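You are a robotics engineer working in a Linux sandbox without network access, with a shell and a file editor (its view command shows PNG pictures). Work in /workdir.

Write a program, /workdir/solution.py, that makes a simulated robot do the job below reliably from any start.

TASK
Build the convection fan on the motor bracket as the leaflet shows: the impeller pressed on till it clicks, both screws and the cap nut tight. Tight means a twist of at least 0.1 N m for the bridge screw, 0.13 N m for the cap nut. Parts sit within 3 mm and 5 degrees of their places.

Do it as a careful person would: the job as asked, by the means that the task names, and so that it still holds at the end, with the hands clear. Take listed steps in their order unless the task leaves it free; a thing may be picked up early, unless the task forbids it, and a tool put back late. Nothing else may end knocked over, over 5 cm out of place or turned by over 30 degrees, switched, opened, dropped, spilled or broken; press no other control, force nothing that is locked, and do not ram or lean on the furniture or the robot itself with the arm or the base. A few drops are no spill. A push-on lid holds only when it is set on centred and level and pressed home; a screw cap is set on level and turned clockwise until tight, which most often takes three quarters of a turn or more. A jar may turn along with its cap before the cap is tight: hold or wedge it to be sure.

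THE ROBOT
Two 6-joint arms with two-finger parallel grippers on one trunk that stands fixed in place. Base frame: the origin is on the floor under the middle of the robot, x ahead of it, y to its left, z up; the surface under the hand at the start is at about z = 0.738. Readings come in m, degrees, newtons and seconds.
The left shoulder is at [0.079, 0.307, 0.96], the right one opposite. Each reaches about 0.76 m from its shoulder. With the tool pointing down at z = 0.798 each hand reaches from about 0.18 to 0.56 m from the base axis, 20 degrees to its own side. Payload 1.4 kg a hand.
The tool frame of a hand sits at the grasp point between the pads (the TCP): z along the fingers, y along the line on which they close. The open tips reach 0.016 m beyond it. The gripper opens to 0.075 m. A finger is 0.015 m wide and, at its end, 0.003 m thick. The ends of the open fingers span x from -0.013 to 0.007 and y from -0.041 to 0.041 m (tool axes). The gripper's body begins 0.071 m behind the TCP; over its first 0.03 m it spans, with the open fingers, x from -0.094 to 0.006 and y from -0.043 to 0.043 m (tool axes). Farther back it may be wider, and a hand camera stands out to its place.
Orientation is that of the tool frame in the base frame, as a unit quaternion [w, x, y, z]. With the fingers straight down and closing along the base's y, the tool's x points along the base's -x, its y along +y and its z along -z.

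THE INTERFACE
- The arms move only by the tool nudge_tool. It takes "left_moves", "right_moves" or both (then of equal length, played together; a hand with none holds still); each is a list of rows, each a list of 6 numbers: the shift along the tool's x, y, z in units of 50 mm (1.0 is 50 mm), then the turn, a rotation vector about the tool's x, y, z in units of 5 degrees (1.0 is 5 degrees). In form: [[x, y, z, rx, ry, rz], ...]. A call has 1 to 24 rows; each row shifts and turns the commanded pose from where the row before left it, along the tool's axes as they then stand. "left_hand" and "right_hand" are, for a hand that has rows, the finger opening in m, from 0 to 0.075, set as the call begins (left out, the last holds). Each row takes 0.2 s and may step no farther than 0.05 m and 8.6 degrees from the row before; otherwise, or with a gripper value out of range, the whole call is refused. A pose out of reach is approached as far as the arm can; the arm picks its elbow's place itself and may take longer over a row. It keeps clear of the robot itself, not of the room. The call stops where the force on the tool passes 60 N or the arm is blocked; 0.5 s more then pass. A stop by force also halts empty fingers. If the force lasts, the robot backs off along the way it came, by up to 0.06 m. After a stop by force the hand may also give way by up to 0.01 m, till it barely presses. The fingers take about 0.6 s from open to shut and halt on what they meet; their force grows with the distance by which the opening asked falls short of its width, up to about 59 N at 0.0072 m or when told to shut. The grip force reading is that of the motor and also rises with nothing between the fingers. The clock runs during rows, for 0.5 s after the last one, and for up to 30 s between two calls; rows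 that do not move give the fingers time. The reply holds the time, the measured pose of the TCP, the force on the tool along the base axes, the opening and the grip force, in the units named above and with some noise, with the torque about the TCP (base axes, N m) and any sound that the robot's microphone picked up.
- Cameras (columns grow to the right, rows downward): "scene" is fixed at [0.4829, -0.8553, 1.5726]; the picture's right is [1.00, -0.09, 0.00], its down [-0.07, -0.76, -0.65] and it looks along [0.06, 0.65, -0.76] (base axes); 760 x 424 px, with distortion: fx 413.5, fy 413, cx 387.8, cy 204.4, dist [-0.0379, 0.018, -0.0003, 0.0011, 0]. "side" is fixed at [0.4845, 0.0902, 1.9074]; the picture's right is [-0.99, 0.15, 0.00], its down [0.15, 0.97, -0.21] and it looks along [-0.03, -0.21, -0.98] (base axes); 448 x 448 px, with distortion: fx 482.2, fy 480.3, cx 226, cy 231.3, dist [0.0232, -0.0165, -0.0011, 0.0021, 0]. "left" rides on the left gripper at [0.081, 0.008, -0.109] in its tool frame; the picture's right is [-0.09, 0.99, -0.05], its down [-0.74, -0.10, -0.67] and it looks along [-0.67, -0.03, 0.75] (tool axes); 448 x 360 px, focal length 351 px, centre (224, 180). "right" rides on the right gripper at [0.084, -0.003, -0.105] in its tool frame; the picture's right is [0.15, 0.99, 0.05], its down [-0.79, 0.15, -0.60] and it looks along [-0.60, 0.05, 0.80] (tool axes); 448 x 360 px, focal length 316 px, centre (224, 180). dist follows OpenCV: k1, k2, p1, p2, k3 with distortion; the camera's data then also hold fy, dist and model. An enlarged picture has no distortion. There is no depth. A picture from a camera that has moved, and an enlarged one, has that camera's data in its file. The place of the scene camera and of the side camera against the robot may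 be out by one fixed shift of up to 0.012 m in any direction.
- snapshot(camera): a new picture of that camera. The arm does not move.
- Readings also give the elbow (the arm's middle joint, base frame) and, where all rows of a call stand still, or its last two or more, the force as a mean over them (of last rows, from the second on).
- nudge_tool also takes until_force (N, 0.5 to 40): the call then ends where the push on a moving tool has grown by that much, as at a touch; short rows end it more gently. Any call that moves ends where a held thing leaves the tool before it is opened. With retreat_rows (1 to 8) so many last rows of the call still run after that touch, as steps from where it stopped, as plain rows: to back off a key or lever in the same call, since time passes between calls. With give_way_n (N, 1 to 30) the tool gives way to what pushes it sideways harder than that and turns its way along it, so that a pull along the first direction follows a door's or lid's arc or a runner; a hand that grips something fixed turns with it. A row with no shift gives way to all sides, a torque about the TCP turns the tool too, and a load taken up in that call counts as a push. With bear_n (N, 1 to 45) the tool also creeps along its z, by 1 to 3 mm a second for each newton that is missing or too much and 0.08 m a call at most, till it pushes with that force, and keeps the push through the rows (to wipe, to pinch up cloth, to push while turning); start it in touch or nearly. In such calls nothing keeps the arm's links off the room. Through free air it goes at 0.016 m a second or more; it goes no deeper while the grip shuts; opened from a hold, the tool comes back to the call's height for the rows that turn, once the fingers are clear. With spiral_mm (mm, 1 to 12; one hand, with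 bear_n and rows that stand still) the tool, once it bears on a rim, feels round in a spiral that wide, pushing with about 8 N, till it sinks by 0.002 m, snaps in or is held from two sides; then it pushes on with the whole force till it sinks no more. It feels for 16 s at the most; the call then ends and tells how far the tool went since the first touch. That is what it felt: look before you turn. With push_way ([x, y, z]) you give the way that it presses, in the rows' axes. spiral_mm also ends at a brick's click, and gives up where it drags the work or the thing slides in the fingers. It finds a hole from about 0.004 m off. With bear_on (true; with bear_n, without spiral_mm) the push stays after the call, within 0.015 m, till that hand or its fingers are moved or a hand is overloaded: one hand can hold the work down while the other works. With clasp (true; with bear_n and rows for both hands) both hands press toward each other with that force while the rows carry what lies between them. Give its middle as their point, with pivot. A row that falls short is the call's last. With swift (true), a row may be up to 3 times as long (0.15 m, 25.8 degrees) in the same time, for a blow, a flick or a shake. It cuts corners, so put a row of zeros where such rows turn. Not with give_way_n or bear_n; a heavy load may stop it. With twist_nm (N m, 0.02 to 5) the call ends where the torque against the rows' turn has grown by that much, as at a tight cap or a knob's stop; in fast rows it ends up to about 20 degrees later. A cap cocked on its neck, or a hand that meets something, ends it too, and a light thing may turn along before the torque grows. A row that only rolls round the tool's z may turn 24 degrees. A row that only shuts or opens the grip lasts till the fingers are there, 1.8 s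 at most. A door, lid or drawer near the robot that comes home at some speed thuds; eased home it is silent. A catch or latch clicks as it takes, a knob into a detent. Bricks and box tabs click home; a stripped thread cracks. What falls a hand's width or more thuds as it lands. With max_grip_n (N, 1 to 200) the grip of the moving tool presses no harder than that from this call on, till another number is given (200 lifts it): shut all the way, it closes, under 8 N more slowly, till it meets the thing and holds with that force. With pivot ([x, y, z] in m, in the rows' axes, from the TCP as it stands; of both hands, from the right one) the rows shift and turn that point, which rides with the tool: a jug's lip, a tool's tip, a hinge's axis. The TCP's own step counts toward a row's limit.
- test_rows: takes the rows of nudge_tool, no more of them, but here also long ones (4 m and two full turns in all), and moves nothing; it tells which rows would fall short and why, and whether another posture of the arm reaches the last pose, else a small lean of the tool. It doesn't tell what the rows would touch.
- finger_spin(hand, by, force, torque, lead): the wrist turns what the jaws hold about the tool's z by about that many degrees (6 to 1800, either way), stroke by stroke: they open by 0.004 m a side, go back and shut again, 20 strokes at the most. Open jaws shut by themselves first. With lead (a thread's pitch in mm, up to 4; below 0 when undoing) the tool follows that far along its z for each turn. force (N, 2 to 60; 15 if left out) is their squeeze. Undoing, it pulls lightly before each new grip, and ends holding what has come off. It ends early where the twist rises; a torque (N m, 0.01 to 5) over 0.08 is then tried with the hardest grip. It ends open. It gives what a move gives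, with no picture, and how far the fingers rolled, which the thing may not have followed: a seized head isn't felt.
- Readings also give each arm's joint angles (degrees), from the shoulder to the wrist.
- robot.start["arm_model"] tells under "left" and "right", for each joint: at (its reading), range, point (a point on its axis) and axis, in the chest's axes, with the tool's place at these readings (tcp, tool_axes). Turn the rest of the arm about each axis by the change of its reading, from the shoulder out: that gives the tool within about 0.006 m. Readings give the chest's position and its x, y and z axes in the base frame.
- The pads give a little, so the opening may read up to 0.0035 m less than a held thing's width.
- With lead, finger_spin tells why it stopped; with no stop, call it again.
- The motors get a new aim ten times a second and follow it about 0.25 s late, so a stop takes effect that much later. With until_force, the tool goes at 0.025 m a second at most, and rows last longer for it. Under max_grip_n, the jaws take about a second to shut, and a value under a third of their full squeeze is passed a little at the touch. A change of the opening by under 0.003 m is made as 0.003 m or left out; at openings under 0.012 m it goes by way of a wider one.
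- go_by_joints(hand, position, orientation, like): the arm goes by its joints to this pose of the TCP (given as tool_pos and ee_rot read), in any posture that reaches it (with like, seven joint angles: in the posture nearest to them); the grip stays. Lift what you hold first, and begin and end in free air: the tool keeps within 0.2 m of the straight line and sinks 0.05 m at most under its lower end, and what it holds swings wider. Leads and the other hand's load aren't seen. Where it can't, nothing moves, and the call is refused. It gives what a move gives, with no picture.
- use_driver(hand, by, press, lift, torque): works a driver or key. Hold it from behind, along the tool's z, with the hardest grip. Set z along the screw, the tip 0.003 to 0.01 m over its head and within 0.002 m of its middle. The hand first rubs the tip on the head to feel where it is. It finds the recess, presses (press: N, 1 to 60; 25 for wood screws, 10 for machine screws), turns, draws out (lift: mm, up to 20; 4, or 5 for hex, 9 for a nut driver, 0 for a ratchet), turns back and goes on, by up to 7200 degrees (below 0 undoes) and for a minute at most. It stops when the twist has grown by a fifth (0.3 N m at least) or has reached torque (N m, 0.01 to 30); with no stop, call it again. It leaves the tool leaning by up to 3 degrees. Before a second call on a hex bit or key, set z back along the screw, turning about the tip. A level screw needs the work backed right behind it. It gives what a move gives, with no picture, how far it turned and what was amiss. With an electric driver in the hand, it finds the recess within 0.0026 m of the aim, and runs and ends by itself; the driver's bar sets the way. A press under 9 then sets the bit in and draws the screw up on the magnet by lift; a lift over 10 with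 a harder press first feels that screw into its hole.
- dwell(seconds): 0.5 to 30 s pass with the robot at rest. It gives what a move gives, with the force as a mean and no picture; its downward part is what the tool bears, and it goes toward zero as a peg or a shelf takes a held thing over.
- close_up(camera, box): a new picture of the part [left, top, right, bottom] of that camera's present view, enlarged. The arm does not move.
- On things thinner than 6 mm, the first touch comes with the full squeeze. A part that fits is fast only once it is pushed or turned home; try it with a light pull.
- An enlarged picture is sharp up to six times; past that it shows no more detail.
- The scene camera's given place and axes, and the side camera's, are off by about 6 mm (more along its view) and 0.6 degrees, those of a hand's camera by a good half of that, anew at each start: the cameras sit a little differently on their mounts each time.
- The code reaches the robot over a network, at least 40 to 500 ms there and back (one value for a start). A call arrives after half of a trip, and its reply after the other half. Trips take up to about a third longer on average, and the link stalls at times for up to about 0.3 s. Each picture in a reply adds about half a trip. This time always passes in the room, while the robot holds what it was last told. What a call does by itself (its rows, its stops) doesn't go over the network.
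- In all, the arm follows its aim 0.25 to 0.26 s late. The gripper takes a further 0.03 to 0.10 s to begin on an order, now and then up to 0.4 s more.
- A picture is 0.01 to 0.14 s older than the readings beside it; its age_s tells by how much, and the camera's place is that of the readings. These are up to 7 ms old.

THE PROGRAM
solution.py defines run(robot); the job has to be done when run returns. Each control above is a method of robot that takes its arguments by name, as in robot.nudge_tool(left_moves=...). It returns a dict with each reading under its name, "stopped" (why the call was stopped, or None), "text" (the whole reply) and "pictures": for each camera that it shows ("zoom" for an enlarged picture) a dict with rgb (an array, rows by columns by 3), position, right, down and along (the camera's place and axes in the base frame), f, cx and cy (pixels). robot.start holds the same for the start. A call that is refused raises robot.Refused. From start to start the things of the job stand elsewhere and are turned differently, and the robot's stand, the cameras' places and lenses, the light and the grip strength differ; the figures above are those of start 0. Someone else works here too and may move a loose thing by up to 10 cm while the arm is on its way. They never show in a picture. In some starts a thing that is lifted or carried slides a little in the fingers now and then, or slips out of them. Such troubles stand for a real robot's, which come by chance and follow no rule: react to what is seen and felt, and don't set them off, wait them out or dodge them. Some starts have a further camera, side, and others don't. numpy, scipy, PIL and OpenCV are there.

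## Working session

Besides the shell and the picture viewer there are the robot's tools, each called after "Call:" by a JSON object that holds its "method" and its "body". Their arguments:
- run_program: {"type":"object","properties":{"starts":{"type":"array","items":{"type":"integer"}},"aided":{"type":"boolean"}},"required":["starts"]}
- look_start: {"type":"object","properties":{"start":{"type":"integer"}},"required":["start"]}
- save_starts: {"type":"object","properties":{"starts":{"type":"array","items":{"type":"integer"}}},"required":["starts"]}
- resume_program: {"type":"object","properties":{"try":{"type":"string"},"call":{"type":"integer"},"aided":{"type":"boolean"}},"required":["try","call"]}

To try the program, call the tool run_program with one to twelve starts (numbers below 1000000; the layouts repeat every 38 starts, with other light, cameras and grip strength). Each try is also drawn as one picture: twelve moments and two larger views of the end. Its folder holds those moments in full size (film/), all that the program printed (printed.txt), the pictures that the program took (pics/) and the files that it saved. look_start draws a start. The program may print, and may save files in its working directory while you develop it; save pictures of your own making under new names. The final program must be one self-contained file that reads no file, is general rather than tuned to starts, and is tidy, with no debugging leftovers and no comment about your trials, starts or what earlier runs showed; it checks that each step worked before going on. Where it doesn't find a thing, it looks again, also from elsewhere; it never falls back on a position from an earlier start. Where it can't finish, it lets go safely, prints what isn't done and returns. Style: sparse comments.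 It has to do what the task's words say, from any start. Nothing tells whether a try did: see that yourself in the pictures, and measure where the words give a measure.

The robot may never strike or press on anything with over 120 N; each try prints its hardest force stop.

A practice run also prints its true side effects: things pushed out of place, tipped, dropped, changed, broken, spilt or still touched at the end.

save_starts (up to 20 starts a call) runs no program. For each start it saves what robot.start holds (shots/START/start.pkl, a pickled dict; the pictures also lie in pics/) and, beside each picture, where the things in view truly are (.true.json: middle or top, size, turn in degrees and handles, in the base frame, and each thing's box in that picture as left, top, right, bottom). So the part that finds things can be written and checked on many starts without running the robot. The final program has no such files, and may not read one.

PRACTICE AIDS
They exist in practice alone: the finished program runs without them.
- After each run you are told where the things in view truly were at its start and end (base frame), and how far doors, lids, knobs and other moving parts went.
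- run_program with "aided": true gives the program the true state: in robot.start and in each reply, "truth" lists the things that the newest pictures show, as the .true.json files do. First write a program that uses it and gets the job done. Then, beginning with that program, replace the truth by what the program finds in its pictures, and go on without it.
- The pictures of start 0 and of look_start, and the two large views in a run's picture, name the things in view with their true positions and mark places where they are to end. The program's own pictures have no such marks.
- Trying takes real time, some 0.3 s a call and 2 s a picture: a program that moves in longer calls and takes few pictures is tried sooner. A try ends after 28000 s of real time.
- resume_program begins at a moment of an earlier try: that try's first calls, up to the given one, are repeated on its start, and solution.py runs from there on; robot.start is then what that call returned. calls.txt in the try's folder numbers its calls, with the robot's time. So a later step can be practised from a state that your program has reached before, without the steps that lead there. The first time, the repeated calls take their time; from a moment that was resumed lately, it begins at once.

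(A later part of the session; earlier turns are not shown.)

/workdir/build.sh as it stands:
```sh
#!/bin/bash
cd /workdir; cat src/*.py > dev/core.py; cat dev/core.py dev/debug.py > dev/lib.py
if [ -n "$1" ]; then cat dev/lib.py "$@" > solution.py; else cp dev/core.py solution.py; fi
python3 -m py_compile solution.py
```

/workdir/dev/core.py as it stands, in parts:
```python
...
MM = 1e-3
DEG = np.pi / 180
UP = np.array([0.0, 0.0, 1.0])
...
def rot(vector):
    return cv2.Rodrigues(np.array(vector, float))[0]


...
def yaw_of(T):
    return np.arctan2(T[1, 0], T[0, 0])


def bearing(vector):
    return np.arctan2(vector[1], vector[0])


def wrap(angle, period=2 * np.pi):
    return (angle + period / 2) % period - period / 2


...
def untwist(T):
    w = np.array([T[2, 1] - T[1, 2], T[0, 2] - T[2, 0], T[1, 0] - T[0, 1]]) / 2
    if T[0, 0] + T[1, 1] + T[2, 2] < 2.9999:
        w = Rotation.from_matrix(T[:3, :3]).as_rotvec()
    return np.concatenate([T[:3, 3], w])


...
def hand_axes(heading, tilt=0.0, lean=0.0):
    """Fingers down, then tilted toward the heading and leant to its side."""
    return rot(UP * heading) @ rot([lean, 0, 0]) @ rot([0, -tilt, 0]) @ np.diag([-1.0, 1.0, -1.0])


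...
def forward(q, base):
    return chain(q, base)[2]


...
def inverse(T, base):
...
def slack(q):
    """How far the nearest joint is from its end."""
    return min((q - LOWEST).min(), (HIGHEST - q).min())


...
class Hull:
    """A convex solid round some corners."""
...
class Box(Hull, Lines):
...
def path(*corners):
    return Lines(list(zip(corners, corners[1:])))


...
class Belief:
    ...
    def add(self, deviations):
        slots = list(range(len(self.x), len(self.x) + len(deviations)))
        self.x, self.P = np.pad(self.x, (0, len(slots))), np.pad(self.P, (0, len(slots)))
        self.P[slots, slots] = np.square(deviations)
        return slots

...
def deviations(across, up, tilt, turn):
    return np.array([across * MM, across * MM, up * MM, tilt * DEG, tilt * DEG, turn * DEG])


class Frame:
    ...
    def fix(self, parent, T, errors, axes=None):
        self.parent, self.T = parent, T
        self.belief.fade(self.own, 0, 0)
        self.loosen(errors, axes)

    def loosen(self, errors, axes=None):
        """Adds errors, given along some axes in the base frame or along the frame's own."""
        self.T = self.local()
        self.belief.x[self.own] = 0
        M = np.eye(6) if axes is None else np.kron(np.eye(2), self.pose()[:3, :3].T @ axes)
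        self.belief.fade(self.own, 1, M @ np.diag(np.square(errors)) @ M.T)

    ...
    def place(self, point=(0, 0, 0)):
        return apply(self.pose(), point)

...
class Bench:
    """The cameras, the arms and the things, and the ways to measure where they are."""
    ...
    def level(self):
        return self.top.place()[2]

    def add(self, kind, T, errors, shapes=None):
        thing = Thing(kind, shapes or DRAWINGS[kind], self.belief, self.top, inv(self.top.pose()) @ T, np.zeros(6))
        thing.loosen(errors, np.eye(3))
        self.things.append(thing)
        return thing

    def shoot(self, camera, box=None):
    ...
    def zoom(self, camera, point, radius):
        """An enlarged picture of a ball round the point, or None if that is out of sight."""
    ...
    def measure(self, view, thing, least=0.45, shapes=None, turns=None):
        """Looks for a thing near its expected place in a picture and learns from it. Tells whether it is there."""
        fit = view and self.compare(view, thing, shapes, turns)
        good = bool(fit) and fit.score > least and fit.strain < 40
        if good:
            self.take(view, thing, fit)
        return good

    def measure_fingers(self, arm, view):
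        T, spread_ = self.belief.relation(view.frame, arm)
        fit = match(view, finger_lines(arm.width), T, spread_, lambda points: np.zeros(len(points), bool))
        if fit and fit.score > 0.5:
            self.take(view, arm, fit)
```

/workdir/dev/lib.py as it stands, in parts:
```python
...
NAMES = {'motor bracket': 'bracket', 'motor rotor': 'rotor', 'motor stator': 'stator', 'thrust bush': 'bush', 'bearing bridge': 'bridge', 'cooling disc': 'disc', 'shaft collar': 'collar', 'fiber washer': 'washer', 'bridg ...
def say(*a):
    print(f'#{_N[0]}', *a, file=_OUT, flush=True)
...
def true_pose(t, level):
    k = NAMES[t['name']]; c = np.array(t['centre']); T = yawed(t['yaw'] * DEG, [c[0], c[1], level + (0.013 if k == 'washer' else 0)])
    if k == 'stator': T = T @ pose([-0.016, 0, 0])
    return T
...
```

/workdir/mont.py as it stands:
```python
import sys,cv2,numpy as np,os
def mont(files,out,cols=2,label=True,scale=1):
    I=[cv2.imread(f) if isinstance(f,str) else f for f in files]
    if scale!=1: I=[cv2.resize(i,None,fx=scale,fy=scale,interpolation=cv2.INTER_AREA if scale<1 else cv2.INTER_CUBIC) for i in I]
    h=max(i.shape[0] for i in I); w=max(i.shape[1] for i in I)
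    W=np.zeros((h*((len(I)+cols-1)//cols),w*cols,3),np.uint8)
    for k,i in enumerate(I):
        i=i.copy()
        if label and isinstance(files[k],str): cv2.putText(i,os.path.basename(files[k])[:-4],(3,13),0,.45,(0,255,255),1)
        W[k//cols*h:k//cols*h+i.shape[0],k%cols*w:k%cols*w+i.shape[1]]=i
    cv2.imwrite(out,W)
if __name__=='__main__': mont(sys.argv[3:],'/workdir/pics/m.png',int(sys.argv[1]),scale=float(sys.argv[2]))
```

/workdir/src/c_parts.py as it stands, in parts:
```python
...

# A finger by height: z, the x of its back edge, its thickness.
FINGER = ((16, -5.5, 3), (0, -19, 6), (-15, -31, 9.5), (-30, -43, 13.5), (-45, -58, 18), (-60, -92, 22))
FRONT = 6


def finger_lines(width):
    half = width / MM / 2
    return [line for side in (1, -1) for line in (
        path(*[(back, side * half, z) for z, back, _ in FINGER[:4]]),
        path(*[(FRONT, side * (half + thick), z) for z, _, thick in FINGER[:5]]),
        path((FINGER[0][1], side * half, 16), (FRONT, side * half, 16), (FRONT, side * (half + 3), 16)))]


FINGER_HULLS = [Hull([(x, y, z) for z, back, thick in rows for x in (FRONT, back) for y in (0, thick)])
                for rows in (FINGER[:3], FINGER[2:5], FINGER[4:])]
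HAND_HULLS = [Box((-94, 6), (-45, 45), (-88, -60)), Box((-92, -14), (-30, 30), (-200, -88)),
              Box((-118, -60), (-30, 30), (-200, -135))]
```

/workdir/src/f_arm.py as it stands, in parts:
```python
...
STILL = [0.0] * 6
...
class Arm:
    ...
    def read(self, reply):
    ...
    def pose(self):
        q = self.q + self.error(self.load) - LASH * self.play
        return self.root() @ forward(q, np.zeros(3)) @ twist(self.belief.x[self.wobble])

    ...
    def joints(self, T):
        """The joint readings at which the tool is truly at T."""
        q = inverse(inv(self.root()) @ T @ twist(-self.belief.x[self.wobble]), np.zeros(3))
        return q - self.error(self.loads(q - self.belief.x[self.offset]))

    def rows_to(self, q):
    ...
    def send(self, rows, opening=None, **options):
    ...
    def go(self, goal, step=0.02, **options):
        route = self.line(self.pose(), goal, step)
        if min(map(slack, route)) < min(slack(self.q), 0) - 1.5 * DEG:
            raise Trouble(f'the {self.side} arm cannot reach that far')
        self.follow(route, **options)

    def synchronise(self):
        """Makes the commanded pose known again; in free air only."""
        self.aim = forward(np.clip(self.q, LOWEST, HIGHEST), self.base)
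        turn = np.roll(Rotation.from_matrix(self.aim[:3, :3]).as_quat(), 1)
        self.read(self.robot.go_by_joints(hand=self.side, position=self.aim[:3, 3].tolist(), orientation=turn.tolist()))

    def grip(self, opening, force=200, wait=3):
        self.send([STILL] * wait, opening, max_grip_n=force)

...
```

View /workdir/pics/m.png

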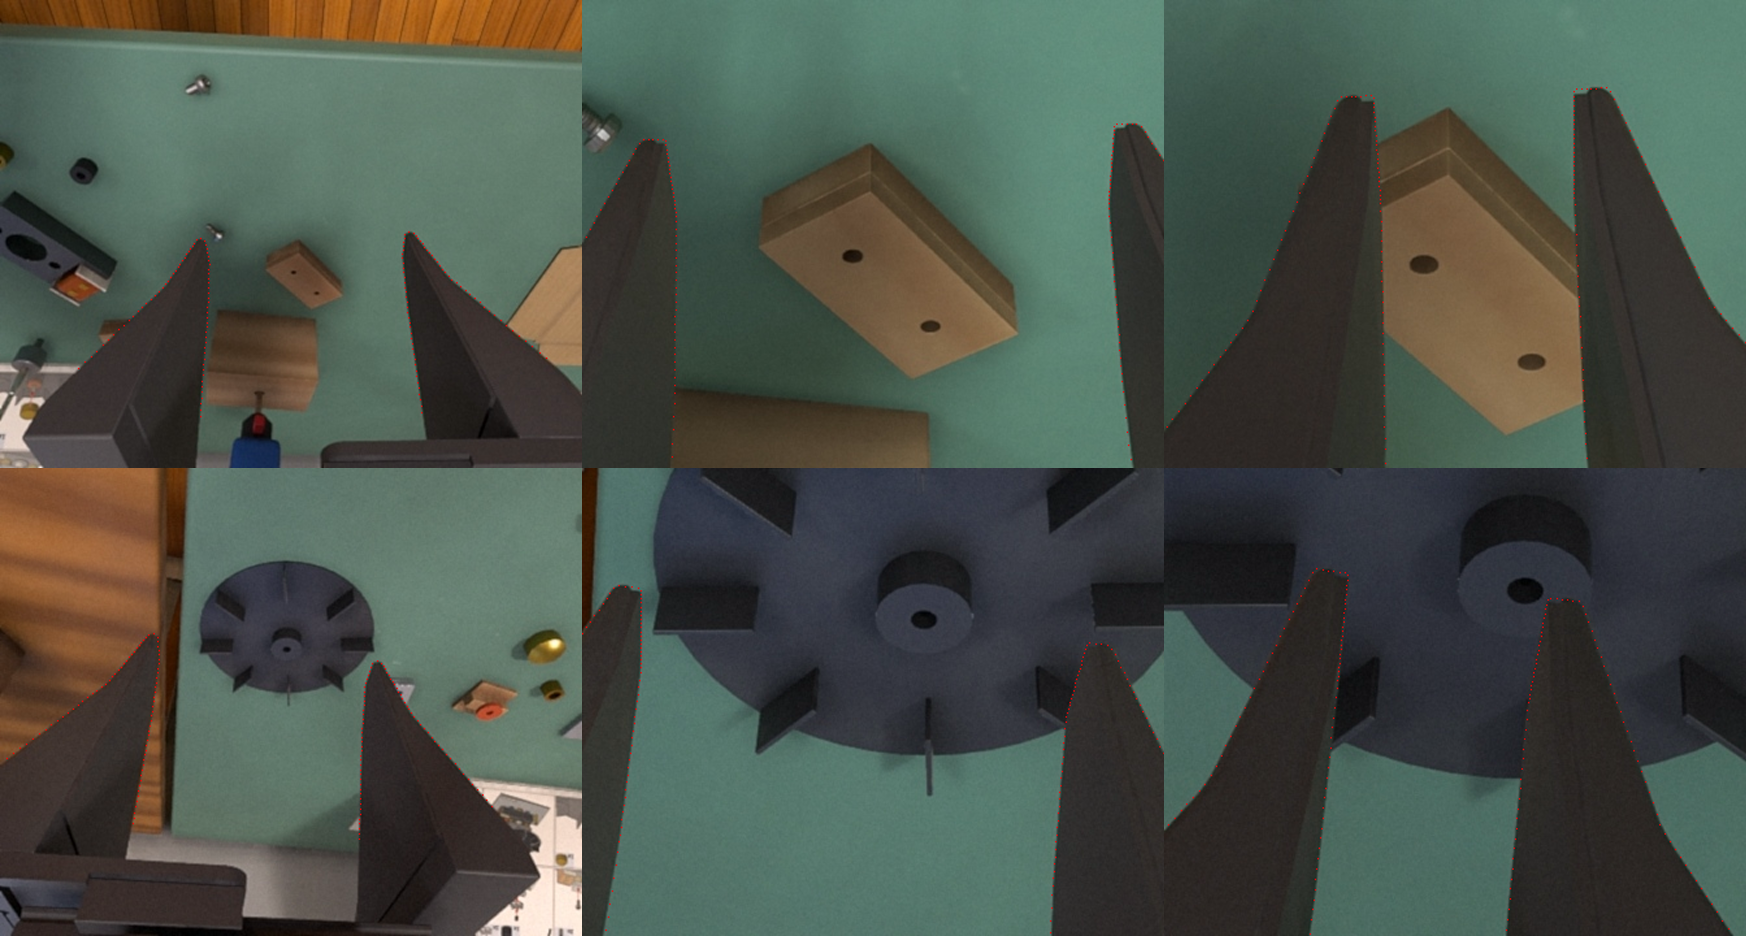

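```bash
cd /workdir && python3 - <<'EOF'
s=open('src/c_parts.py').read()
a=s.index("# A finger by height")
s=s[:a]+'''# A finger by height: z, the x of its back edge, its thickness.
FINGER = ((16.3, -5.1, 2.7), (1, -18.6, 5.4), (-11.1, -26.3, 7.55), (-29, -37.6, 14.85), (-44, -52, 21), (-68, -92, 24))
FRONT = 6


def finger_lines(width):
    half = width / MM / 2
    return [path(*[(back, side * half, z) for z, back, _ in FINGER[3::-1]], (FRONT, side * half, FINGER[0][0]),
                 *[(FRONT, side * (half + thick), z) for z, _, thick in FINGER[:5]]) for side in (1, -1)]


FINGER_HULLS = [Hull([(x, y, z) for z, back, thick in rows for x in (FRONT, back) for y in (0, thick)])
                for rows in (FINGER[:3], FINGER[2:5], FINGER[4:])]
HAND_HULLS = [Box((-94, 6), (-45, 45), (-92, -68)), Box((-92, -14), (-30, 30), (-200, -92)),
              Box((-118, -60), (-30, 30), (-200, -135))]


'''
open('src/c_parts.py','w').write(s)
EOF
cat > dev/e6.py <<'EOF'
def main(robot):
    B=Bench(robot); L,R=B.arms
    TR=[t for t in robot.start['truth'] if t['name'] in NAMES]
    TH=[B.add(NAMES[t['name']],true_pose(t,B.level()),deviations(5,0,0,1)) for t in TR if NAMES[t['name']]!='screw']
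    br=[t for t in TH if t.kind=='bracket'][0]
    for c in B.fixed: B.measure(B.zoom(c,br.place(br.middle),.11),br)
    A=R; A.synchronise()
    def look(P,h,yaw=0,tilt=10,dx=0,**k):
        Rr=hand_axes(bearing(P-A.base)+yaw*DEG,tilt*DEG); T=pose(P-Rr@np.array([-.5*(h-.05)+dx,0,h]),Rr)
        if slack(A.joints(T))<0: say('skip'); return False
        A.go(T,.04,**k); say('err',(A.pose()-T)[:3,3]/MM); return True
    for w,(h,yaw,tilt) in zip((.075,.04,.075),[(.18,0,10),(.13,0,30),(.16,60,10)]):
        if look(br.place()+[0,0,.01],h,yaw,tilt,opening=w):
            v=B.shoot(A.side); B.measure_fingers(A,v); B.measure(v,br)
    def G(h,t=25*DEG):
        hd=bearing(br.place()-A.base); hd+=wrap(yaw_of(br.pose())-hd,np.pi)
        return pose(br.place()+UP*h,hand_axes(hd,t))@pose([0,0,-.0105])
    A.go(G(.09),opening=.04); v=B.shoot(A.side); B.measure(v,br)
    A.go(G(.03),.01); v=B.shoot(A.side); B.measure(v,br)
    A.go(G(.017),.004); say('err',(A.pose()-G(.017))[:3,3]/MM,A.force); v=B.shoot(A.side); B.measure(v,br)
    A.grip(0,wait=6); say('w',A.width,A.reply['right_grasp_force'],A.force)
    T=A.pose(); br.fix(A,inv(T)@br.pose(),deviations(2,2,2,2))
    for h in(.004,.01,.02,.04,.06):
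        A.go(pose(UP*h)@T,.004); br.loosen(deviations(2,2,2,2)); B.measure(B.shoot(A.side),br); say(h,(A.pose()-T)[:3,3]/MM,A.force,A.width,br.place(),br.pose()[:3,2],(inverse(A.aim,A.base)-A.q)/DEG)
    T2=pose(T[:3,3]+[-.075,0.0,0],rot(UP*-35*DEG)@T[:3,:3])
    A.go(pose(UP*.06)@T2,.01)
    for h in(.02,.01,.004,0):
        A.go(pose(UP*h)@T2,.004); say(h,(A.pose()-T2)[:3,3]/MM,A.force)
    A.grip(.04); A.go(pose(UP*.12)@T2,.01); B.shoot('scene')
EOF
./build.sh dev/e6.py
```

```text
(no output)
```

Call:
{"method": "run_program", "body": {"starts": [0], "aided": true}}

```text
start 0: the program ran to its end; ended at 12 s after 9 calls; force stops 0; side effects: none; picture: runs/011_start0/film.png
truly, at the start (base frame, m): motor bracket middle [0.546, -0.127, 0.767], turned -72.0 degrees; long spacer middle [0.493, 0.082, 0.746], turned 104.0 degrees; short spacer middle [0.377, -0.242, 0.744], turned 11.0 degrees; long spacer middle [0.523, -0.279, 0.746], turned 89.0 degrees; short spacer middle [0.457, 0.065, 0.744], turned 1.0 degrees; motor rotor middle [0.639, -0.097, 0.797], turned -1.0 degrees; motor stator middle [0.523, 0.006, 0.752], turned -168.0 degrees; thrust bush middle [0.438, 0.032, 0.743], turned -1.0 degrees; bearing bridge middle [0.414, -0.326, 0.742], turned 54.0 degrees; cooling disc middle [0.605, -0.359, 0.744], turned -142.0 degrees; shaft collar middle [0.535, -0.328, 0.744], turned 39.0 degrees; fiber washer middle [0.421, 0.094, 0.753], turned 72.0 degrees; bridge screw middle [0.383, 0.206, 0.742], turned 58.0 degrees; bridge screw middle [0.438, 0.132, 0.742], turned 173.0 degrees; fan impeller middle [0.612, -0.513, 0.747], turned -79.0 degrees; cap nut middle [0.406, -0.173, 0.746], turned 96.0 degrees
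truly, at the end (base frame, m): motor bracket middle [0.546, -0.127, 0.767], turned -72.0 degrees; long spacer middle [0.493, 0.082, 0.746], turned 104.0 degrees; short spacer middle [0.377, -0.242, 0.744], turned 11.0 degrees; long spacer middle [0.523, -0.279, 0.746], turned 89.0 degrees; short spacer middle [0.457, 0.065, 0.744], turned 1.0 degrees; motor rotor middle [0.639, -0.097, 0.797], turned -1.0 degrees; motor stator middle [0.523, 0.006, 0.752], turned -168.0 degrees; thrust bush middle [0.438, 0.032, 0.743], turned -1.0 degrees; bearing bridge middle [0.414, -0.326, 0.742], turned 54.0 degrees; cooling disc middle [0.605, -0.359, 0.744], turned -142.0 degrees; shaft collar middle [0.535, -0.328, 0.744], turned 39.0 degrees; fiber washer middle [0.421, 0.094, 0.753], turned 72.0 degrees; bridge screw middle [0.383, 0.206, 0.742], turned 58.0 degrees; bridge screw middle [0.438, 0.132, 0.742], turned 173.0 degrees; fan impeller middle [0.612, -0.513, 0.747], turned -79.0 degrees; cap nut middle [0.406, -0.173, 0.746], turned 96.0 degrees
EXC ^^^^^^^
  File "solution.py", line 868, in main
    A.go(G(.09),opening=.04); v=B.shoot(A.side); B.measure(v,br)
    ~~~~^^^^^^^^^^^^^^^^^^^^
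  File "solution.py", line 665, in go
    raise Trouble(f'the {self.side} arm cannot reach that far')
<run_path>.Trouble: the right arm cannot reach that far
```

```bash
cd /workdir && cat runs/011_start0/log.txt
```

```text
#1    fit scene bracket score 0.82 n 366 share 0.93 strain 4.5 d [  2.38 -25.07 -12.46] [-0.88 -0.34  0.82]
#2    fit side bracket score 0.92 n 338 share 1.00 strain 1.7 d [ 6.23 -6.45  8.94] [-0.1  -0.35 -0.61]
#4 err [ 0.43 -1.13 -2.63]
#5    fit right other score 0.94 n 146 share 1.00 strain 5.4 d [ 2.49  2.82 -1.54] [ 0.41 -0.54 -0.29]
#5    fit right bracket score 0.65 n 268 share 1.00 strain 8.1 d [-6.5   1.56 -7.97] [-1.61  2.06  3.21]
#6 err [-2.42 -1.11 -2.11]
#7    fit right other score 0.86 n 146 share 1.00 strain 4.7 d [-0.02 -0.08  0.19] [ 0.03 -0.11  0.15]
#7    fit right bracket score 0.68 n 299 share 0.99 strain 2.1 d [0.49 0.83 0.97] [-0.07 -0.26 -0.17]
#8 err [0.18 1.11 3.83]
#9    fit right other score 0.92 n 146 share 1.00 strain 0.6 d [-0.01 -0.01 -0.03] [-0.03  0.01 -0.01]
#9    fit right bracket score 0.69 n 292 share 1.00 strain 8.7 d [-0.1  -3.25 -1.78] [-0.62 -0.12  0.04]
#9 Traceback (most recent call last):
  File "solution.py", line 845, in run
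    try: main(Spy(robot))
         ~~~~^^^^^^^^^^^^
  File "solution.py", line 868, in main
    A.go(G(.09),opening=.04); v=B.shoot(A.side); B.measure(v,br)
    ~~~~^^^^^^^^^^^^^^^^^^^^
  File "solution.py", line 665, in go
    raise Trouble(f'the {self.side} arm cannot reach that far')
<run_path>.Trouble: the right arm cannot reach that far

#9 real 7.10184907913208 cpu 0.737823253
```

```bash
cd /workdir && sed -i 's/T2=pose(T\[:3,3\]+\[-.075,0.0,0\],rot(UP\*-35\*DEG)/T2=pose(T[:3,3]+[-.05,-0.025,0],rot(UP*50*DEG)/' dev/e6.py && grep -n "T2=" dev/e6.py && ./build.sh dev/e6.py
```

```text
25:    T2=pose(T[:3,3]+[-.05,-0.025,0],rot(UP*50*DEG)@T[:3,:3])
```

Call:
{"method": "run_program", "body": {"starts": [3], "aided": true}}

```text
start 3: the program ran to its end; ended at 57 s after 34 calls; force stops 0; side effects: none; picture: runs/012_start3/film.png
truly, at the start (base frame, m): motor bracket middle [0.495, -0.157, 0.765], turned 21.0 degrees; long spacer middle [0.339, -0.292, 0.744], turned -108.0 degrees; short spacer middle [0.603, 0.25, 0.742], turned -43.0 degrees; long spacer middle [0.443, -0.32, 0.744], turned 149.0 degrees; short spacer middle [0.348, -0.115, 0.742], turned -149.0 degrees; motor rotor middle [0.564, -0.338, 0.796], turned 142.0 degrees; motor stator middle [0.456, 0.006, 0.751], turned 174.0 degrees; thrust bush middle [0.471, 0.074, 0.742], turned 174.0 degrees; bearing bridge middle [0.324, -0.208, 0.741], turned -29.0 degrees; cooling disc middle [0.321, -0.35, 0.742], turned -53.0 degrees; shaft collar middle [0.248, -0.306, 0.742], turned 117.0 degrees; fiber washer middle [0.497, -0.311, 0.75], turned 84.0 degrees; bridge screw middle [0.296, -0.114, 0.74], turned -9.0 degrees; bridge screw middle [0.522, 0.117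, 0.74], turned 119.0 degrees; fan impeller middle [0.466, -0.486, 0.745], turned -53.0 degrees; cap nut middle [0.301, -0.087, 0.745], turned 114.0 degrees
truly, at the end (base frame, m): motor bracket middle [0.437, -0.183, 0.765], turned 72.0 degrees; long spacer middle [0.339, -0.292, 0.744], turned -108.0 degrees; short spacer middle [0.603, 0.25, 0.742], turned -43.0 degrees; long spacer middle [0.443, -0.32, 0.744], turned 149.0 degrees; short spacer middle [0.348, -0.115, 0.742], turned -149.0 degrees; motor rotor middle [0.564, -0.338, 0.796], turned 142.0 degrees; motor stator middle [0.456, 0.006, 0.751], turned 174.0 degrees; thrust bush middle [0.471, 0.074, 0.742], turned 174.0 degrees; bearing bridge middle [0.324, -0.208, 0.741], turned -29.0 degrees; cooling disc middle [0.321, -0.35, 0.742], turned -53.0 degrees; shaft collar middle [0.248, -0.306, 0.742], turned 117.0 degrees; fiber washer middle [0.497, -0.311, 0.75], turned 84.0 degrees; bridge screw middle [0.296, -0.114, 0.74], turned -9.0 degrees; bridge screw middle [0.522, 0.117, 0.74], turned 119.0 degrees; fan impeller middle [0.466, -0.486, 0.745], turned -53.0 degrees; cap nut middle [0.301, -0.087, 0.745], turned 114.0 degrees
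```

```bash
cd /workdir && cat $(ls -d runs/* | tail -1)/log.txt
```

```text
#1    fit scene bracket score 0.89 n 435 share 1.00 strain 4.0 d [11.76 20.85 -3.4 ] [ 0.14 -0.36  0.71]
#2    fit side bracket score 0.73 n 408 share 1.00 strain 1.8 d [ 1.94  9.   -5.01] [ 0.27  0.05 -0.66]
#4 err [-1.77  0.25 -1.35]
#5    fit right other score 0.82 n 166 share 0.94 strain 5.8 d [ 0.43  2.14 -1.5 ] [ 0.24 -0.72 -0.2 ]
#5    fit right bracket score 0.89 n 263 share 1.00 strain 1.5 d [ 0.43 -7.19 -0.89] [-1.85  0.46  1.58]
#6 err [-2.   -0.09 -0.34]
#7    fit right other score 0.86 n 175 share 0.99 strain 4.0 d [-0.11 -0.02  0.18] [-0.02 -0.06 -0.09]
#7    fit right bracket score 0.81 n 261 share 0.91 strain 1.8 d [-0.75 -0.02  2.03] [ 0.14 -0.07 -0.1 ]
#8 err [-2.21  1.41  1.91]
#9    fit right other score 0.95 n 166 share 0.94 strain 1.8 d [-0.01 -0.03 -0.03] [-0.1  -0.01 -0.01]
#9    fit right bracket score 0.80 n 313 share 1.00 strain 12.8 d [-0.32 -3.39 -0.59] [-0.56 -0.42  0.09]
#11    fit right bracket score 0.85 n 264 share 0.74 strain 2.1 d [-0.72  0.65 -0.34] [ 0.13  0.2  -0.03]
#13    fit right bracket score 0.85 n 303 share 0.78 strain 4.1 d [0.28 0.07 1.05] [ 0.06 -0.02 -0.05]
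#14 err [-0.63 -0.81  0.53] [ 0.25 -0.19  1.22]
#15    fit right bracket score 0.87 n 287 share 0.74 strain 7.5 d [-0.04  0.6   0.25] [0.03 0.01 0.03]
#16 w 0.0214 57.0 [ 0.04 -2.02  1.52]
#18    fit right bracket score 0.86 n 300 share 0.77 strain 0.1 d [ 0.13 -0.7  -0.04] [ 0.14 -0.27 -0.  ]
#18 0.004 [-0.1  -0.8   0.74] [ 0.03  0.17 -3.23] 0.0214 [ 0.5  -0.16  0.74] [-0.  0.  1.] [-0.25 -1.91 -1.32  1.21  0.51 -0.71]
#20    fit right bracket score 0.86 n 299 share 0.77 strain 0.1 d [ 0.16  0.04 -0.  ] [ 0.15 -0.61  0.07]
#20 0.01 [-2.13 -0.63  1.03] [ 0.83 -0.27 -4.08] 0.0214 [ 0.49 -0.16  0.74] [-0. -0.  1.] [ 0.21 -2.64 -1.42  1.57 -0.59  0.51]
#22    fit right bracket score 0.85 n 300 share 0.77 strain 1.7 d [ 0.62  0.23 -0.03] [ 0.86 -2.38  0.01]
#22 0.02 [-12.72  -5.09   2.08] [ 0.23  0.37 -6.04] 0.0214 [ 0.48 -0.16  0.74] [0. 0. 1.] [-0.25 -3.63 -1.72  0.04  0.49 -0.71]
#24    fit right bracket score 0.83 n 298 share 0.76 strain 0.5 d [0.25 0.07 0.01] [ 0.39 -1.28  0.1 ]
#24 0.04 [-15.89  -5.36  20.45] [-0.05 -0.12 -6.63] 0.0214 [ 0.48 -0.16  0.75] [-0.01 -0.    1.  ] [ 0.21 -3.77 -2.07 -0.56 -0.66  0.56]
#26    fit right bracket score 0.85 n 298 share 0.76 strain 0.0 d [-0.    0.01  0.  ] [ 0.02  0.   -0.02]
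#26 0.06 [-12.88  -4.89  43.27] [ 0.25  0.15 -6.73] 0.0214 [ 0.48 -0.16  0.78] [-0.02 -0.    1.  ] [-0.35 -3.66 -2.08 -0.68  0.27 -0.06]
#28 0.02 [-11.9   -4.64   7.2 ] [ 0.06  0.16 -3.71]
#29 0.01 [-2.56 -2.99  8.83] [-0.26  0.22 -5.69]
#30 0.004 [-5.28 -2.96  1.01] [-1.85 -0.56  0.04]
#31 0 [-5.25 -3.03  0.79] [-2.33 -0.81  2.96]
#34 real 47.38004446029663 cpu 1.326116163
```

```bash
cd /workdir && cat > dev/e7.py <<'EOF'
def main(robot):
    B=Bench(robot); L,A=B.arms; A.synchronise(); rng=np.random.default_rng(0)
    T=pose([.44,-.2,.90],hand_axes(.25,12*DEG)); A.go(T,.04)
    def cmd(cs,rest=2):
        A.send([r for c in cs for r in A.rows_to(c)]+[STILL]*rest); return (cs[-1]-A.q)/DEG
    q0=A.q.copy(); up=inverse(pose(UP*.015)@forward(q0,A.base),A.base)-q0; say('up',up/DEG)
    up[[0,4,5]]=.8*DEG; way=-np.sign(up); band=np.array([.35,1.3,1,.9,.7,.6])*DEG
    for n in(3,6,12):
        E=[]
        for k in range(5):
            q=q0+rng.normal(0,.1,6)*DEG
            E.append(cmd([q+up-way*band]*3+[q+up*(1-s/n)+way*band for s in range(n+1)]))
        say('ramp',n,np.mean(E,0),np.std(E,0))
    for d in(.1,.1,.1,.1,.1,.2,.2,.2,.3,.3,.3,.5,.5,1,1):
        say('on',d,cmd([inverse(A.aim,A.base)+way*d*DEG]))
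    b=abs(inverse(A.aim,A.base)-A.q)
    for sg in(1,-1,1):
      for f in(1,1.2,1.4,1.6,1.8,2.1,2.5):
        q=A.q.copy(); cmd([q+sg*way*b*.5,q+sg*way*b*f,q+sg*way*b*.5],1); say('pulse',sg,f,(A.q-q)*way*sg/DEG)
    A.go(pose([.36,-.2,.90],hand_axes(0,0)),.04)
    for y in(-.3,-.15,0,-.45):
      for z in(.76,.80,.85,.92):
        out=[]
        for hd in(0,70):
            lo,hi=.1,.36
            for _ in range(5):
                x=(lo+hi)/2; G=pose([x,y,z],hand_axes(hd*DEG*(1 if y>-.4 else -1),0)); r=untwist(inv(A.aim)@G)
                t=robot.r.test_rows(right_moves=[np.r_[r[:3]/.05,r[3:]/(5*DEG)].tolist()])['text']
                if 'every row' in t: hi=x
                else: lo=x; why=t
            out+=[round(hi,3),'body' if 'body' in why else why[-90:]]
        say(y,z,out)
EOF
./build.sh dev/e7.py
```

```text
(no output)
```

Call:
{"method": "run_program", "body": {"starts": [14], "aided": true}}

```text
start 14: the program ran to its end; ended at 151 s after 214 calls; force stops 0; side effects: none; picture: runs/013_start14/film.png
truly, at the start (base frame, m): motor bracket middle [0.442, -0.009, 0.778], turned 179.0 degrees; long spacer middle [0.294, -0.092, 0.757], turned -17.0 degrees; short spacer middle [0.337, 0.18, 0.755], turned 3.0 degrees; long spacer middle [0.298, -0.189, 0.757], turned -123.0 degrees; short spacer middle [0.453, -0.123, 0.755], turned 116.0 degrees; motor rotor middle [0.585, 0.086, 0.808], turned 68.0 degrees; motor stator middle [0.431, 0.175, 0.763], turned 32.0 degrees; thrust bush middle [0.521, 0.267, 0.754], turned 6.0 degrees; bearing bridge middle [0.5, -0.256, 0.753], turned -176.0 degrees; cooling disc middle [0.298, 0.004, 0.755], turned -106.0 degrees; shaft collar middle [0.353, 0.237, 0.755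], turned 35.0 degrees; fiber washer middle [0.479, -0.171, 0.764], turned -105.0 degrees; bridge screw middle [0.419, 0.321, 0.753], turned -32.0 degrees; bridge screw middle [0.296, 0.333, 0.753], turned -111.0 degrees; fan impeller middle [0.431, -0.364, 0.758], turned -36.0 degrees; cap nut middle [0.405, -0.163, 0.757], turned -123.0 degrees
truly, at the end (base frame, m): motor bracket middle [0.442, -0.009, 0.778], turned 179.0 degrees; long spacer middle [0.294, -0.092, 0.757], turned -17.0 degrees; short spacer middle [0.337, 0.18, 0.755], turned 3.0 degrees; long spacer middle [0.298, -0.189, 0.757], turned -123.0 degrees; short spacer middle [0.453, -0.123, 0.755], turned 116.0 degrees; motor rotor middle [0.585, 0.086, 0.808], turned 68.0 degrees; motor stator middle [0.431, 0.175, 0.763], turned 32.0 degrees; thrust bush middle [0.521, 0.267, 0.754], turned 6.0 degrees; bearing bridge middle [0.5, -0.256, 0.753], turned -176.0 degrees; cooling disc middle [0.298, 0.004, 0.755], turned -106.0 degrees; shaft collar middle [0.353, 0.237, 0.755], turned 35.0 degrees; fiber washer middle [0.479, -0.171, 0.764], turned -105.0 degrees; bridge screw middle [0.419, 0.321, 0.753], turned -32.0 degrees; bridge screw middle [0.296, 0.333, 0.753], turned -111.0 degrees; fan impeller middle [0.431, -0.364, 0.758], turned -36.0 degrees; cap nut middle [0.405, -0.163, 0.757], turned -123.0 degrees
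```

```bash
cd /workdir && cat $(ls -d runs/* | tail -1)/log.txt | cut -c1-220
```

```text
#2 up [ 0.   -0.62 -2.56  3.18  0.    0.  ]
#7 ramp 3 [-0.45  1.18  1.   -0.94 -0.85 -0.76] [0.1  0.12 0.18 0.21 0.07 0.15]
#12 ramp 6 [-0.45  1.18  0.95 -0.96 -0.74 -0.87] [0.03 0.07 0.28 0.24 0.04 0.07]
#17 ramp 12 [-0.7   1.28  1.2  -1.15 -0.9  -1.07] [0.12 0.16 0.08 0.03 0.1  0.11]
#18 on 0.1 [-0.92  1.51  0.99 -0.93 -1.2  -1.26]
#19 on 0.1 [-0.7   1.05  1.09 -1.01 -0.97 -1.13]
#20 on 0.1 [-0.81  1.12  0.83 -0.89 -1.11 -1.23]
#21 on 0.1 [-0.73  1.26  0.72 -0.87 -0.98 -1.2 ]
#22 on 0.1 [-0.78  1.35  0.83 -0.96 -1.06 -1.23]
#23 on 0.2 [-0.77  1.5   0.61 -0.67 -1.2  -1.33]
#24 on 0.2 [-0.66  1.29  0.77 -0.85 -0.87 -1.3 ]
#25 on 0.2 [-0.71  1.47  0.62 -0.58 -1.08 -1.37]
#26 on 0.3 [-0.91  1.34  0.74 -0.73 -1.34 -1.58]
#27 on 0.3 [-0.7   1.53  0.83 -0.87 -1.06 -1.51]
#28 on 0.3 [-0.61  1.56  0.82 -0.9  -0.92 -1.01]
#29 on 0.5 [-0.72  1.65  0.47 -0.77 -0.98 -1.23]
#30 on 0.5 [-0.72  1.65  0.64 -0.69 -1.01 -1.3 ]
#31 on 1 [-0.57  1.28  0.97 -1.05 -1.06 -1.36]
#32 on 1 [-0.58  1.66  0.5  -0.75 -0.95 -1.07]
#33 pulse 1 1 [-0.03 -0.02 -0.07 -0.12 -0.03 -0.06]
#34 pulse 1 1.2 [ 0.   -0.01  0.01  0.04 -0.    0.  ]
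#35 pulse 1 1.4 [-0.03  0.21 -0.02 -0.04  0.02 -0.02]
#36 pulse 1 1.6 [-0.01  0.39  0.07  0.06  0.12  0.  ]
#37 pulse 1 1.8 [-0.03  0.64 -0.   -0.    0.17  0.05]
#38 pulse 1 2.1 [-0.07  0.98  0.06  0.07  0.18  0.2 ]
#39 pulse 1 2.5 [0.05 1.32 0.12 0.39 0.29 0.36]
#40 pulse -1 1 [0.15 0.04 0.08 0.07 0.16 0.18]
#41 pulse -1 1.2 [ 0.46  0.03 -0.01  0.23  0.33  0.31]
#42 pulse -1 1.4 [0.45 0.08 0.01 0.23 0.33 0.58]
#43 pulse -1 1.6 [0.37 0.28 0.01 0.06 0.13 0.6 ]
#44 pulse -1 1.8 [0.49 0.6  0.02 0.22 0.34 0.66]
#45 pulse -1 2.1 [0.43 1.18 0.01 0.28 0.4  0.89]
#46 pulse -1 2.5 [0.61 1.5  0.09 0.52 0.65 1.1 ]
#47 pulse 1 1 [0.16 0.04 0.04 0.03 0.14 0.03]
#48 pulse 1 1.2 [ 0.02  0.03 -0.02 -0.01  0.02  0.01]
#49 pulse 1 1.4 [0.03 0.06 0.05 0.11 0.1  0.01]
#50 pulse 1 1.6 [-0.02  0.4  -0.04 -0.01  0.08 -0.01]
#51 pulse 1 1.8 [0.02 0.37 0.04 0.11 0.21 0.07]
#52 pulse 1 2.1 [0.1  0.9  0.01 0.11 0.27 0.26]
#53 pulse 1 2.5 [0.06 1.19 0.22 0.17 0.44 0.47]
#54 -0.3 0.76 [0.206, 'body', 0.23, 'body']
#54 -0.3 0.8 [0.222, 'body', 0.23, 'body']
#54 -0.3 0.85 [0.23, 'body', 0.214, 'body']
#54 -0.3 0.92 [0.197, 'body', 0.181, 'body']
#54 -0.15 0.76 [0.173, 'body', 0.23, 'body']
#54 -0.15 0.8 [0.173, 'body', 0.23, 'body']
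#54 -0.15 0.85 [0.173, 'body', 0.206, 'body']
#54 -0.15 0.92 [0.108, 'body', 0.108, 'body']
#54 0 0.76 [0.173, 'body', 0.23, 'body']
#54 0 0.8 [0.173, 'body', 0.279, 'e from here; it does with the tool turned by [5.0, 14.0, 0.0] degrees about the base axes)']
#54 0 0.85 [0.173, 'body', 0.352, 'e from here; it does with the tool turned by [5.0, 14.0, 0.0] degrees about the base axes)']
#54 0 0.92 [0.108, 'e from here; it does with the tool turned by [5.0, 14.0, 0.0] degrees about the base axes)', 0.344, 'e from here; it does with the tool turned by [14.0, 6.0, 0.0] degrees about the base axes)']
#54 -0.45 0.76 [0.173, 'body', 0.197, 'body']
#54 -0.45 0.8 [0.173, 'body', 0.197, 'body']
#54 -0.45 0.85 [0.173, 'body', 0.189, 'body']
#54 -0.45 0.92 [0.108, 'body', 0.108, 'body']
#54 real 85.34420537948608 cpu 0.659009515
```

```bash
cd /workdir && cat > dev/e8.py <<'EOF'
def main(robot):
    B=Bench(robot); L,A=B.arms
    TR=[t for t in robot.start['truth'] if t['name'] in NAMES]
    level=np.mean([t['centre'][2]-t['size'][2]/2 for t in TR if NAMES[t['name']] not in('washer','screw')])
    B.top.fix(None,pose(UP*level),deviations(0,.3,0,0))
    TH=[B.add(NAMES[t['name']],true_pose(t,level),deviations(.4,0,0,.4)) for t in TR]
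    br=TH[0]; A.synchronise()
    def look(P,h,yaw=0,tilt=10,dx=0,**k):
        Rr=hand_axes(bearing(P-A.base)+yaw*DEG,tilt*DEG); T=pose(P-Rr@np.array([-.5*(h-.05)+dx,0,h]),Rr)
        if slack(A.joints(T))<0 or T[0,3]<.235: say('skip'); return False
        try: A.go(T,.04,**k)
        except Trouble: A.synchronise(); return False
        return True
    up=lambda:A.go(pose(A.base*[1,1,0]+rot(UP*A.q[0])@[.34,0,.93],hand_axes(A.q[0],15*DEG)),.04)
    for w,(h,yaw,tilt) in zip((.075,.04,.075),[(.18,0,10),(.13,0,30),(.16,60,10)]):
        if look(br.place()+[0,0,.01],h,yaw,tilt,opening=w):
            v=B.shoot(A.side); B.measure_fingers(A,v); B.measure(v,br)
    def z(t,p,r):
        v=B.zoom(A.side,t.place(np.array(p)*MM),r*MM)
        if v: _PICS[-1]['tag']=(t.kind,t.pose()); cv2.imwrite(f'p_{t.kind.replace(" ","")}_{v.n}.png',v.rgb[...,::-1])
    for t in TH:
        if t.kind not in('bracket','rotor','disc','nut','collar','screw','stator','washer') or norm((t.place()-A.base)[:2])>.52: continue
        up()
        for yaw,tilt in[(-25,-8 if t.place()[0]<.33 else 5),(25,5 if t.place()[0]<.28 else 35)]:
            if look(t.place(UP*t.height*.5),.11 if t.kind=='rotor' else .08,yaw,tilt,-.005):
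                if t.kind=='bracket':
                    z(t,(0,0,25),45); z(t,(26,0,48),14); z(t,(-26,0,48),14)
                elif t.kind=='rotor':
                    z(t,(0,0,60),65); z(t,(0,0,30),32); z(t,(0,0,65),15); z(t,(0,0,108),15)
                else: z(t,t.middle/MM,t.size/MM+3)
EOF
./build.sh dev/e8.py
```

```text
(no output)
```

Call:
{"method": "run_program", "body": {"starts": [3], "aided": true}}

```text
start 3: the program ran to its end; ended at 45 s after 33 calls; force stops 0; side effects: none; picture: runs/014_start3/film.png
truly, at the start (base frame, m): motor bracket middle [0.495, -0.157, 0.765], turned 21.0 degrees; long spacer middle [0.339, -0.292, 0.744], turned -108.0 degrees; short spacer middle [0.603, 0.25, 0.742], turned -43.0 degrees; long spacer middle [0.443, -0.32, 0.744], turned 149.0 degrees; short spacer middle [0.348, -0.115, 0.742], turned -149.0 degrees; motor rotor middle [0.564, -0.338, 0.796], turned 142.0 degrees; motor stator middle [0.456, 0.006, 0.751], turned 174.0 degrees; thrust bush middle [0.471, 0.074, 0.742], turned 174.0 degrees; bearing bridge middle [0.324, -0.208, 0.741], turned -29.0 degrees; cooling disc middle [0.321, -0.35, 0.742], turned -53.0 degrees; shaft collar middle [0.248, -0.306, 0.742], turned 117.0 degrees; fiber washer middle [0.497, -0.311, 0.75], turned 84.0 degrees; bridge screw middle [0.296, -0.114, 0.74], turned -9.0 degrees; bridge screw middle [0.522, 0.117, 0.74], turned 119.0 degrees; fan impeller middle [0.466, -0.486, 0.745], turned -53.0 degrees; cap nut middle [0.301, -0.087, 0.745], turned 114.0 degrees
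truly, at the end (base frame, m): motor bracket middle [0.495, -0.157, 0.765], turned 21.0 degrees; long spacer middle [0.339, -0.292, 0.744], turned -108.0 degrees; short spacer middle [0.603, 0.25, 0.742], turned -43.0 degrees; long spacer middle [0.443, -0.32, 0.744], turned 149.0 degrees; short spacer middle [0.348, -0.115, 0.742], turned -149.0 degrees; motor rotor middle [0.564, -0.338, 0.796], turned 142.0 degrees; motor stator middle [0.456, 0.006, 0.751], turned 174.0 degrees; thrust bush middle [0.471, 0.074, 0.742], turned 174.0 degrees; bearing bridge middle [0.324, -0.208, 0.741], turned -29.0 degrees; cooling disc middle [0.321, -0.35, 0.742], turned -53.0 degrees; shaft collar middle [0.248, -0.306, 0.742], turned 117.0 degrees; fiber washer middle [0.497, -0.311, 0.75], turned 84.0 degrees; bridge screw middle [0.296, -0.114, 0.74], turned -9.0 degrees; bridge screw middle [0.522, 0.117, 0.74], turned 119.0 degrees; fan impeller middle [0.466, -0.486, 0.745], turned -53.0 degrees; cap nut middle [0.301, -0.087, 0.745], turned 114.0 degrees
EXC nd(rows + [STILL] * rest, opening, **options)
    ~~~~~~~~~^^^^^^^^^^^^^^^^^^^^^^^^^^^^^^^^^^^^^^^^^^^
  File "solution.py", line 632, in send
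    raise Trouble(f'the {self.side} arm was stopped: {self.reply["stopped"] or "out of reach"}')
<run_path>.Trouble: the right arm was stopped: out of reach
```

```bash
cd /workdir && D=$(ls -d runs/* | tail -1); grep -v "fit " $D/log.txt | cut -c1-220; python3 mont.py 6 .72 $(ls $D/p_*.png | sort -V)
```

```text
#29   REPLY nudge_tool None ['right hand out of reach, approached as far as the arm can: row 9 (row 9: the arm would meet the other arm; short by 0.028 m and 2.0 degrees)']
#31   REPLY nudge_tool None ['right hand out of reach, approached as far as the arm can: row 1 (row 1: the arm would meet the other arm; short by 0.004 m and 1.0 degrees)']
#33   REPLY nudge_tool None ['right hand out of reach, approached as far as the arm can: row 1 (row 1: the arm would meet the other arm; short by 0.004 m and 1.0 degrees)']
#33 Traceback (most recent call last):
  File "solution.py", line 845, in run
    try: main(Spy(robot))
         ~~~~^^^^^^^^^^^^
  File "solution.py", line 873, in main
    up()
    ~~^^
  File "solution.py", line 864, in <lambda>
    up=lambda:A.go(pose(A.base*[1,1,0]+rot(UP*A.q[0])@[.34,0,.93],hand_axes(A.q[0],15*DEG)),.04)
              ~~~~^^^^^^^^^^^^^^^^^^^^^^^^^^^^^^^^^^^^^^^^^^^^^^^^^^^^^^^^^^^^^^^^^^^^^^^^^^^^^^
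  File "solution.py", line 666, in go
    self.follow(route, **options)
    ~~~~~~~~~~~^^^^^^^^^^^^^^^^^^
  File "solution.py", line 650, in follow
    self.send(rows + [STILL] * rest, opening, **options)
    ~~~~~~~~~^^^^^^^^^^^^^^^^^^^^^^^^^^^^^^^^^^^^^^^^^^^
  File "solution.py", line 632, in send
    raise Trouble(f'the {self.side} arm was stopped: {self.reply["stopped"] or "out of reach"}')
<run_path>.Trouble: the right arm was stopped: out of reach

#33 real 28.641444206237793 cpu 0.968271631
```

View /workdir/pics/m.png

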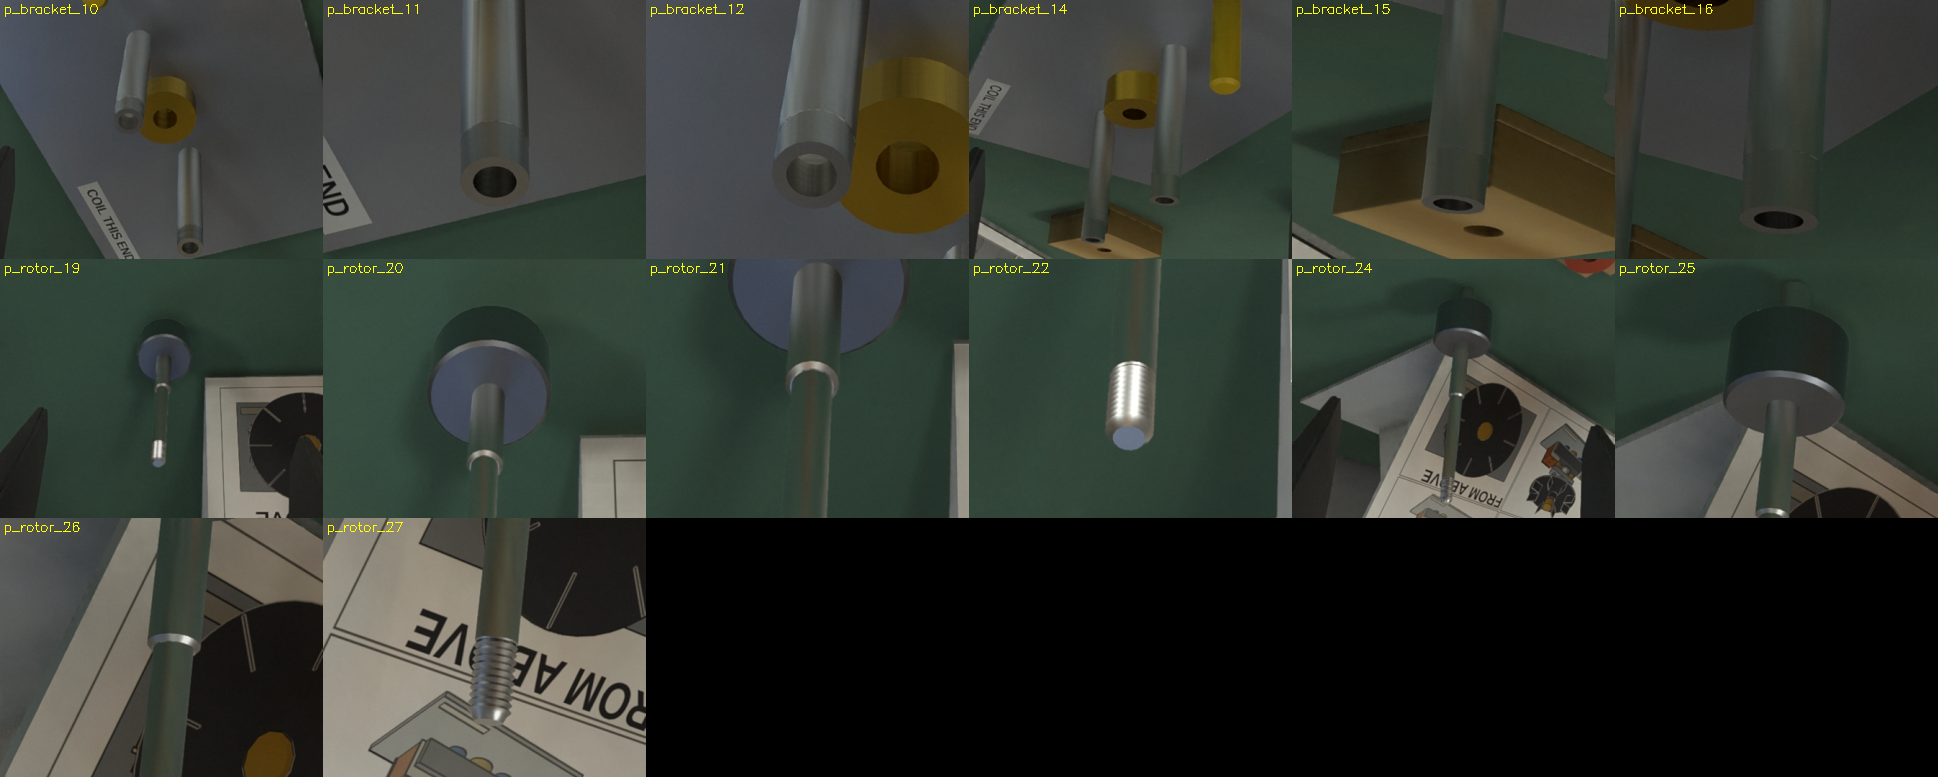

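```bash
cd /workdir && sed -i "s/br=TH\[0\]; A.synchronise()/br=TH[0]; A.synchronise(); L.synchronise(); L.go(pose([.26,.52,.98],hand_axes(.8,10*DEG)),.04)/; s/not in('bracket','rotor','disc'/not in('disc'/" dev/e8.py && ./build.sh dev/e8.py
```

```text
(no output)
```

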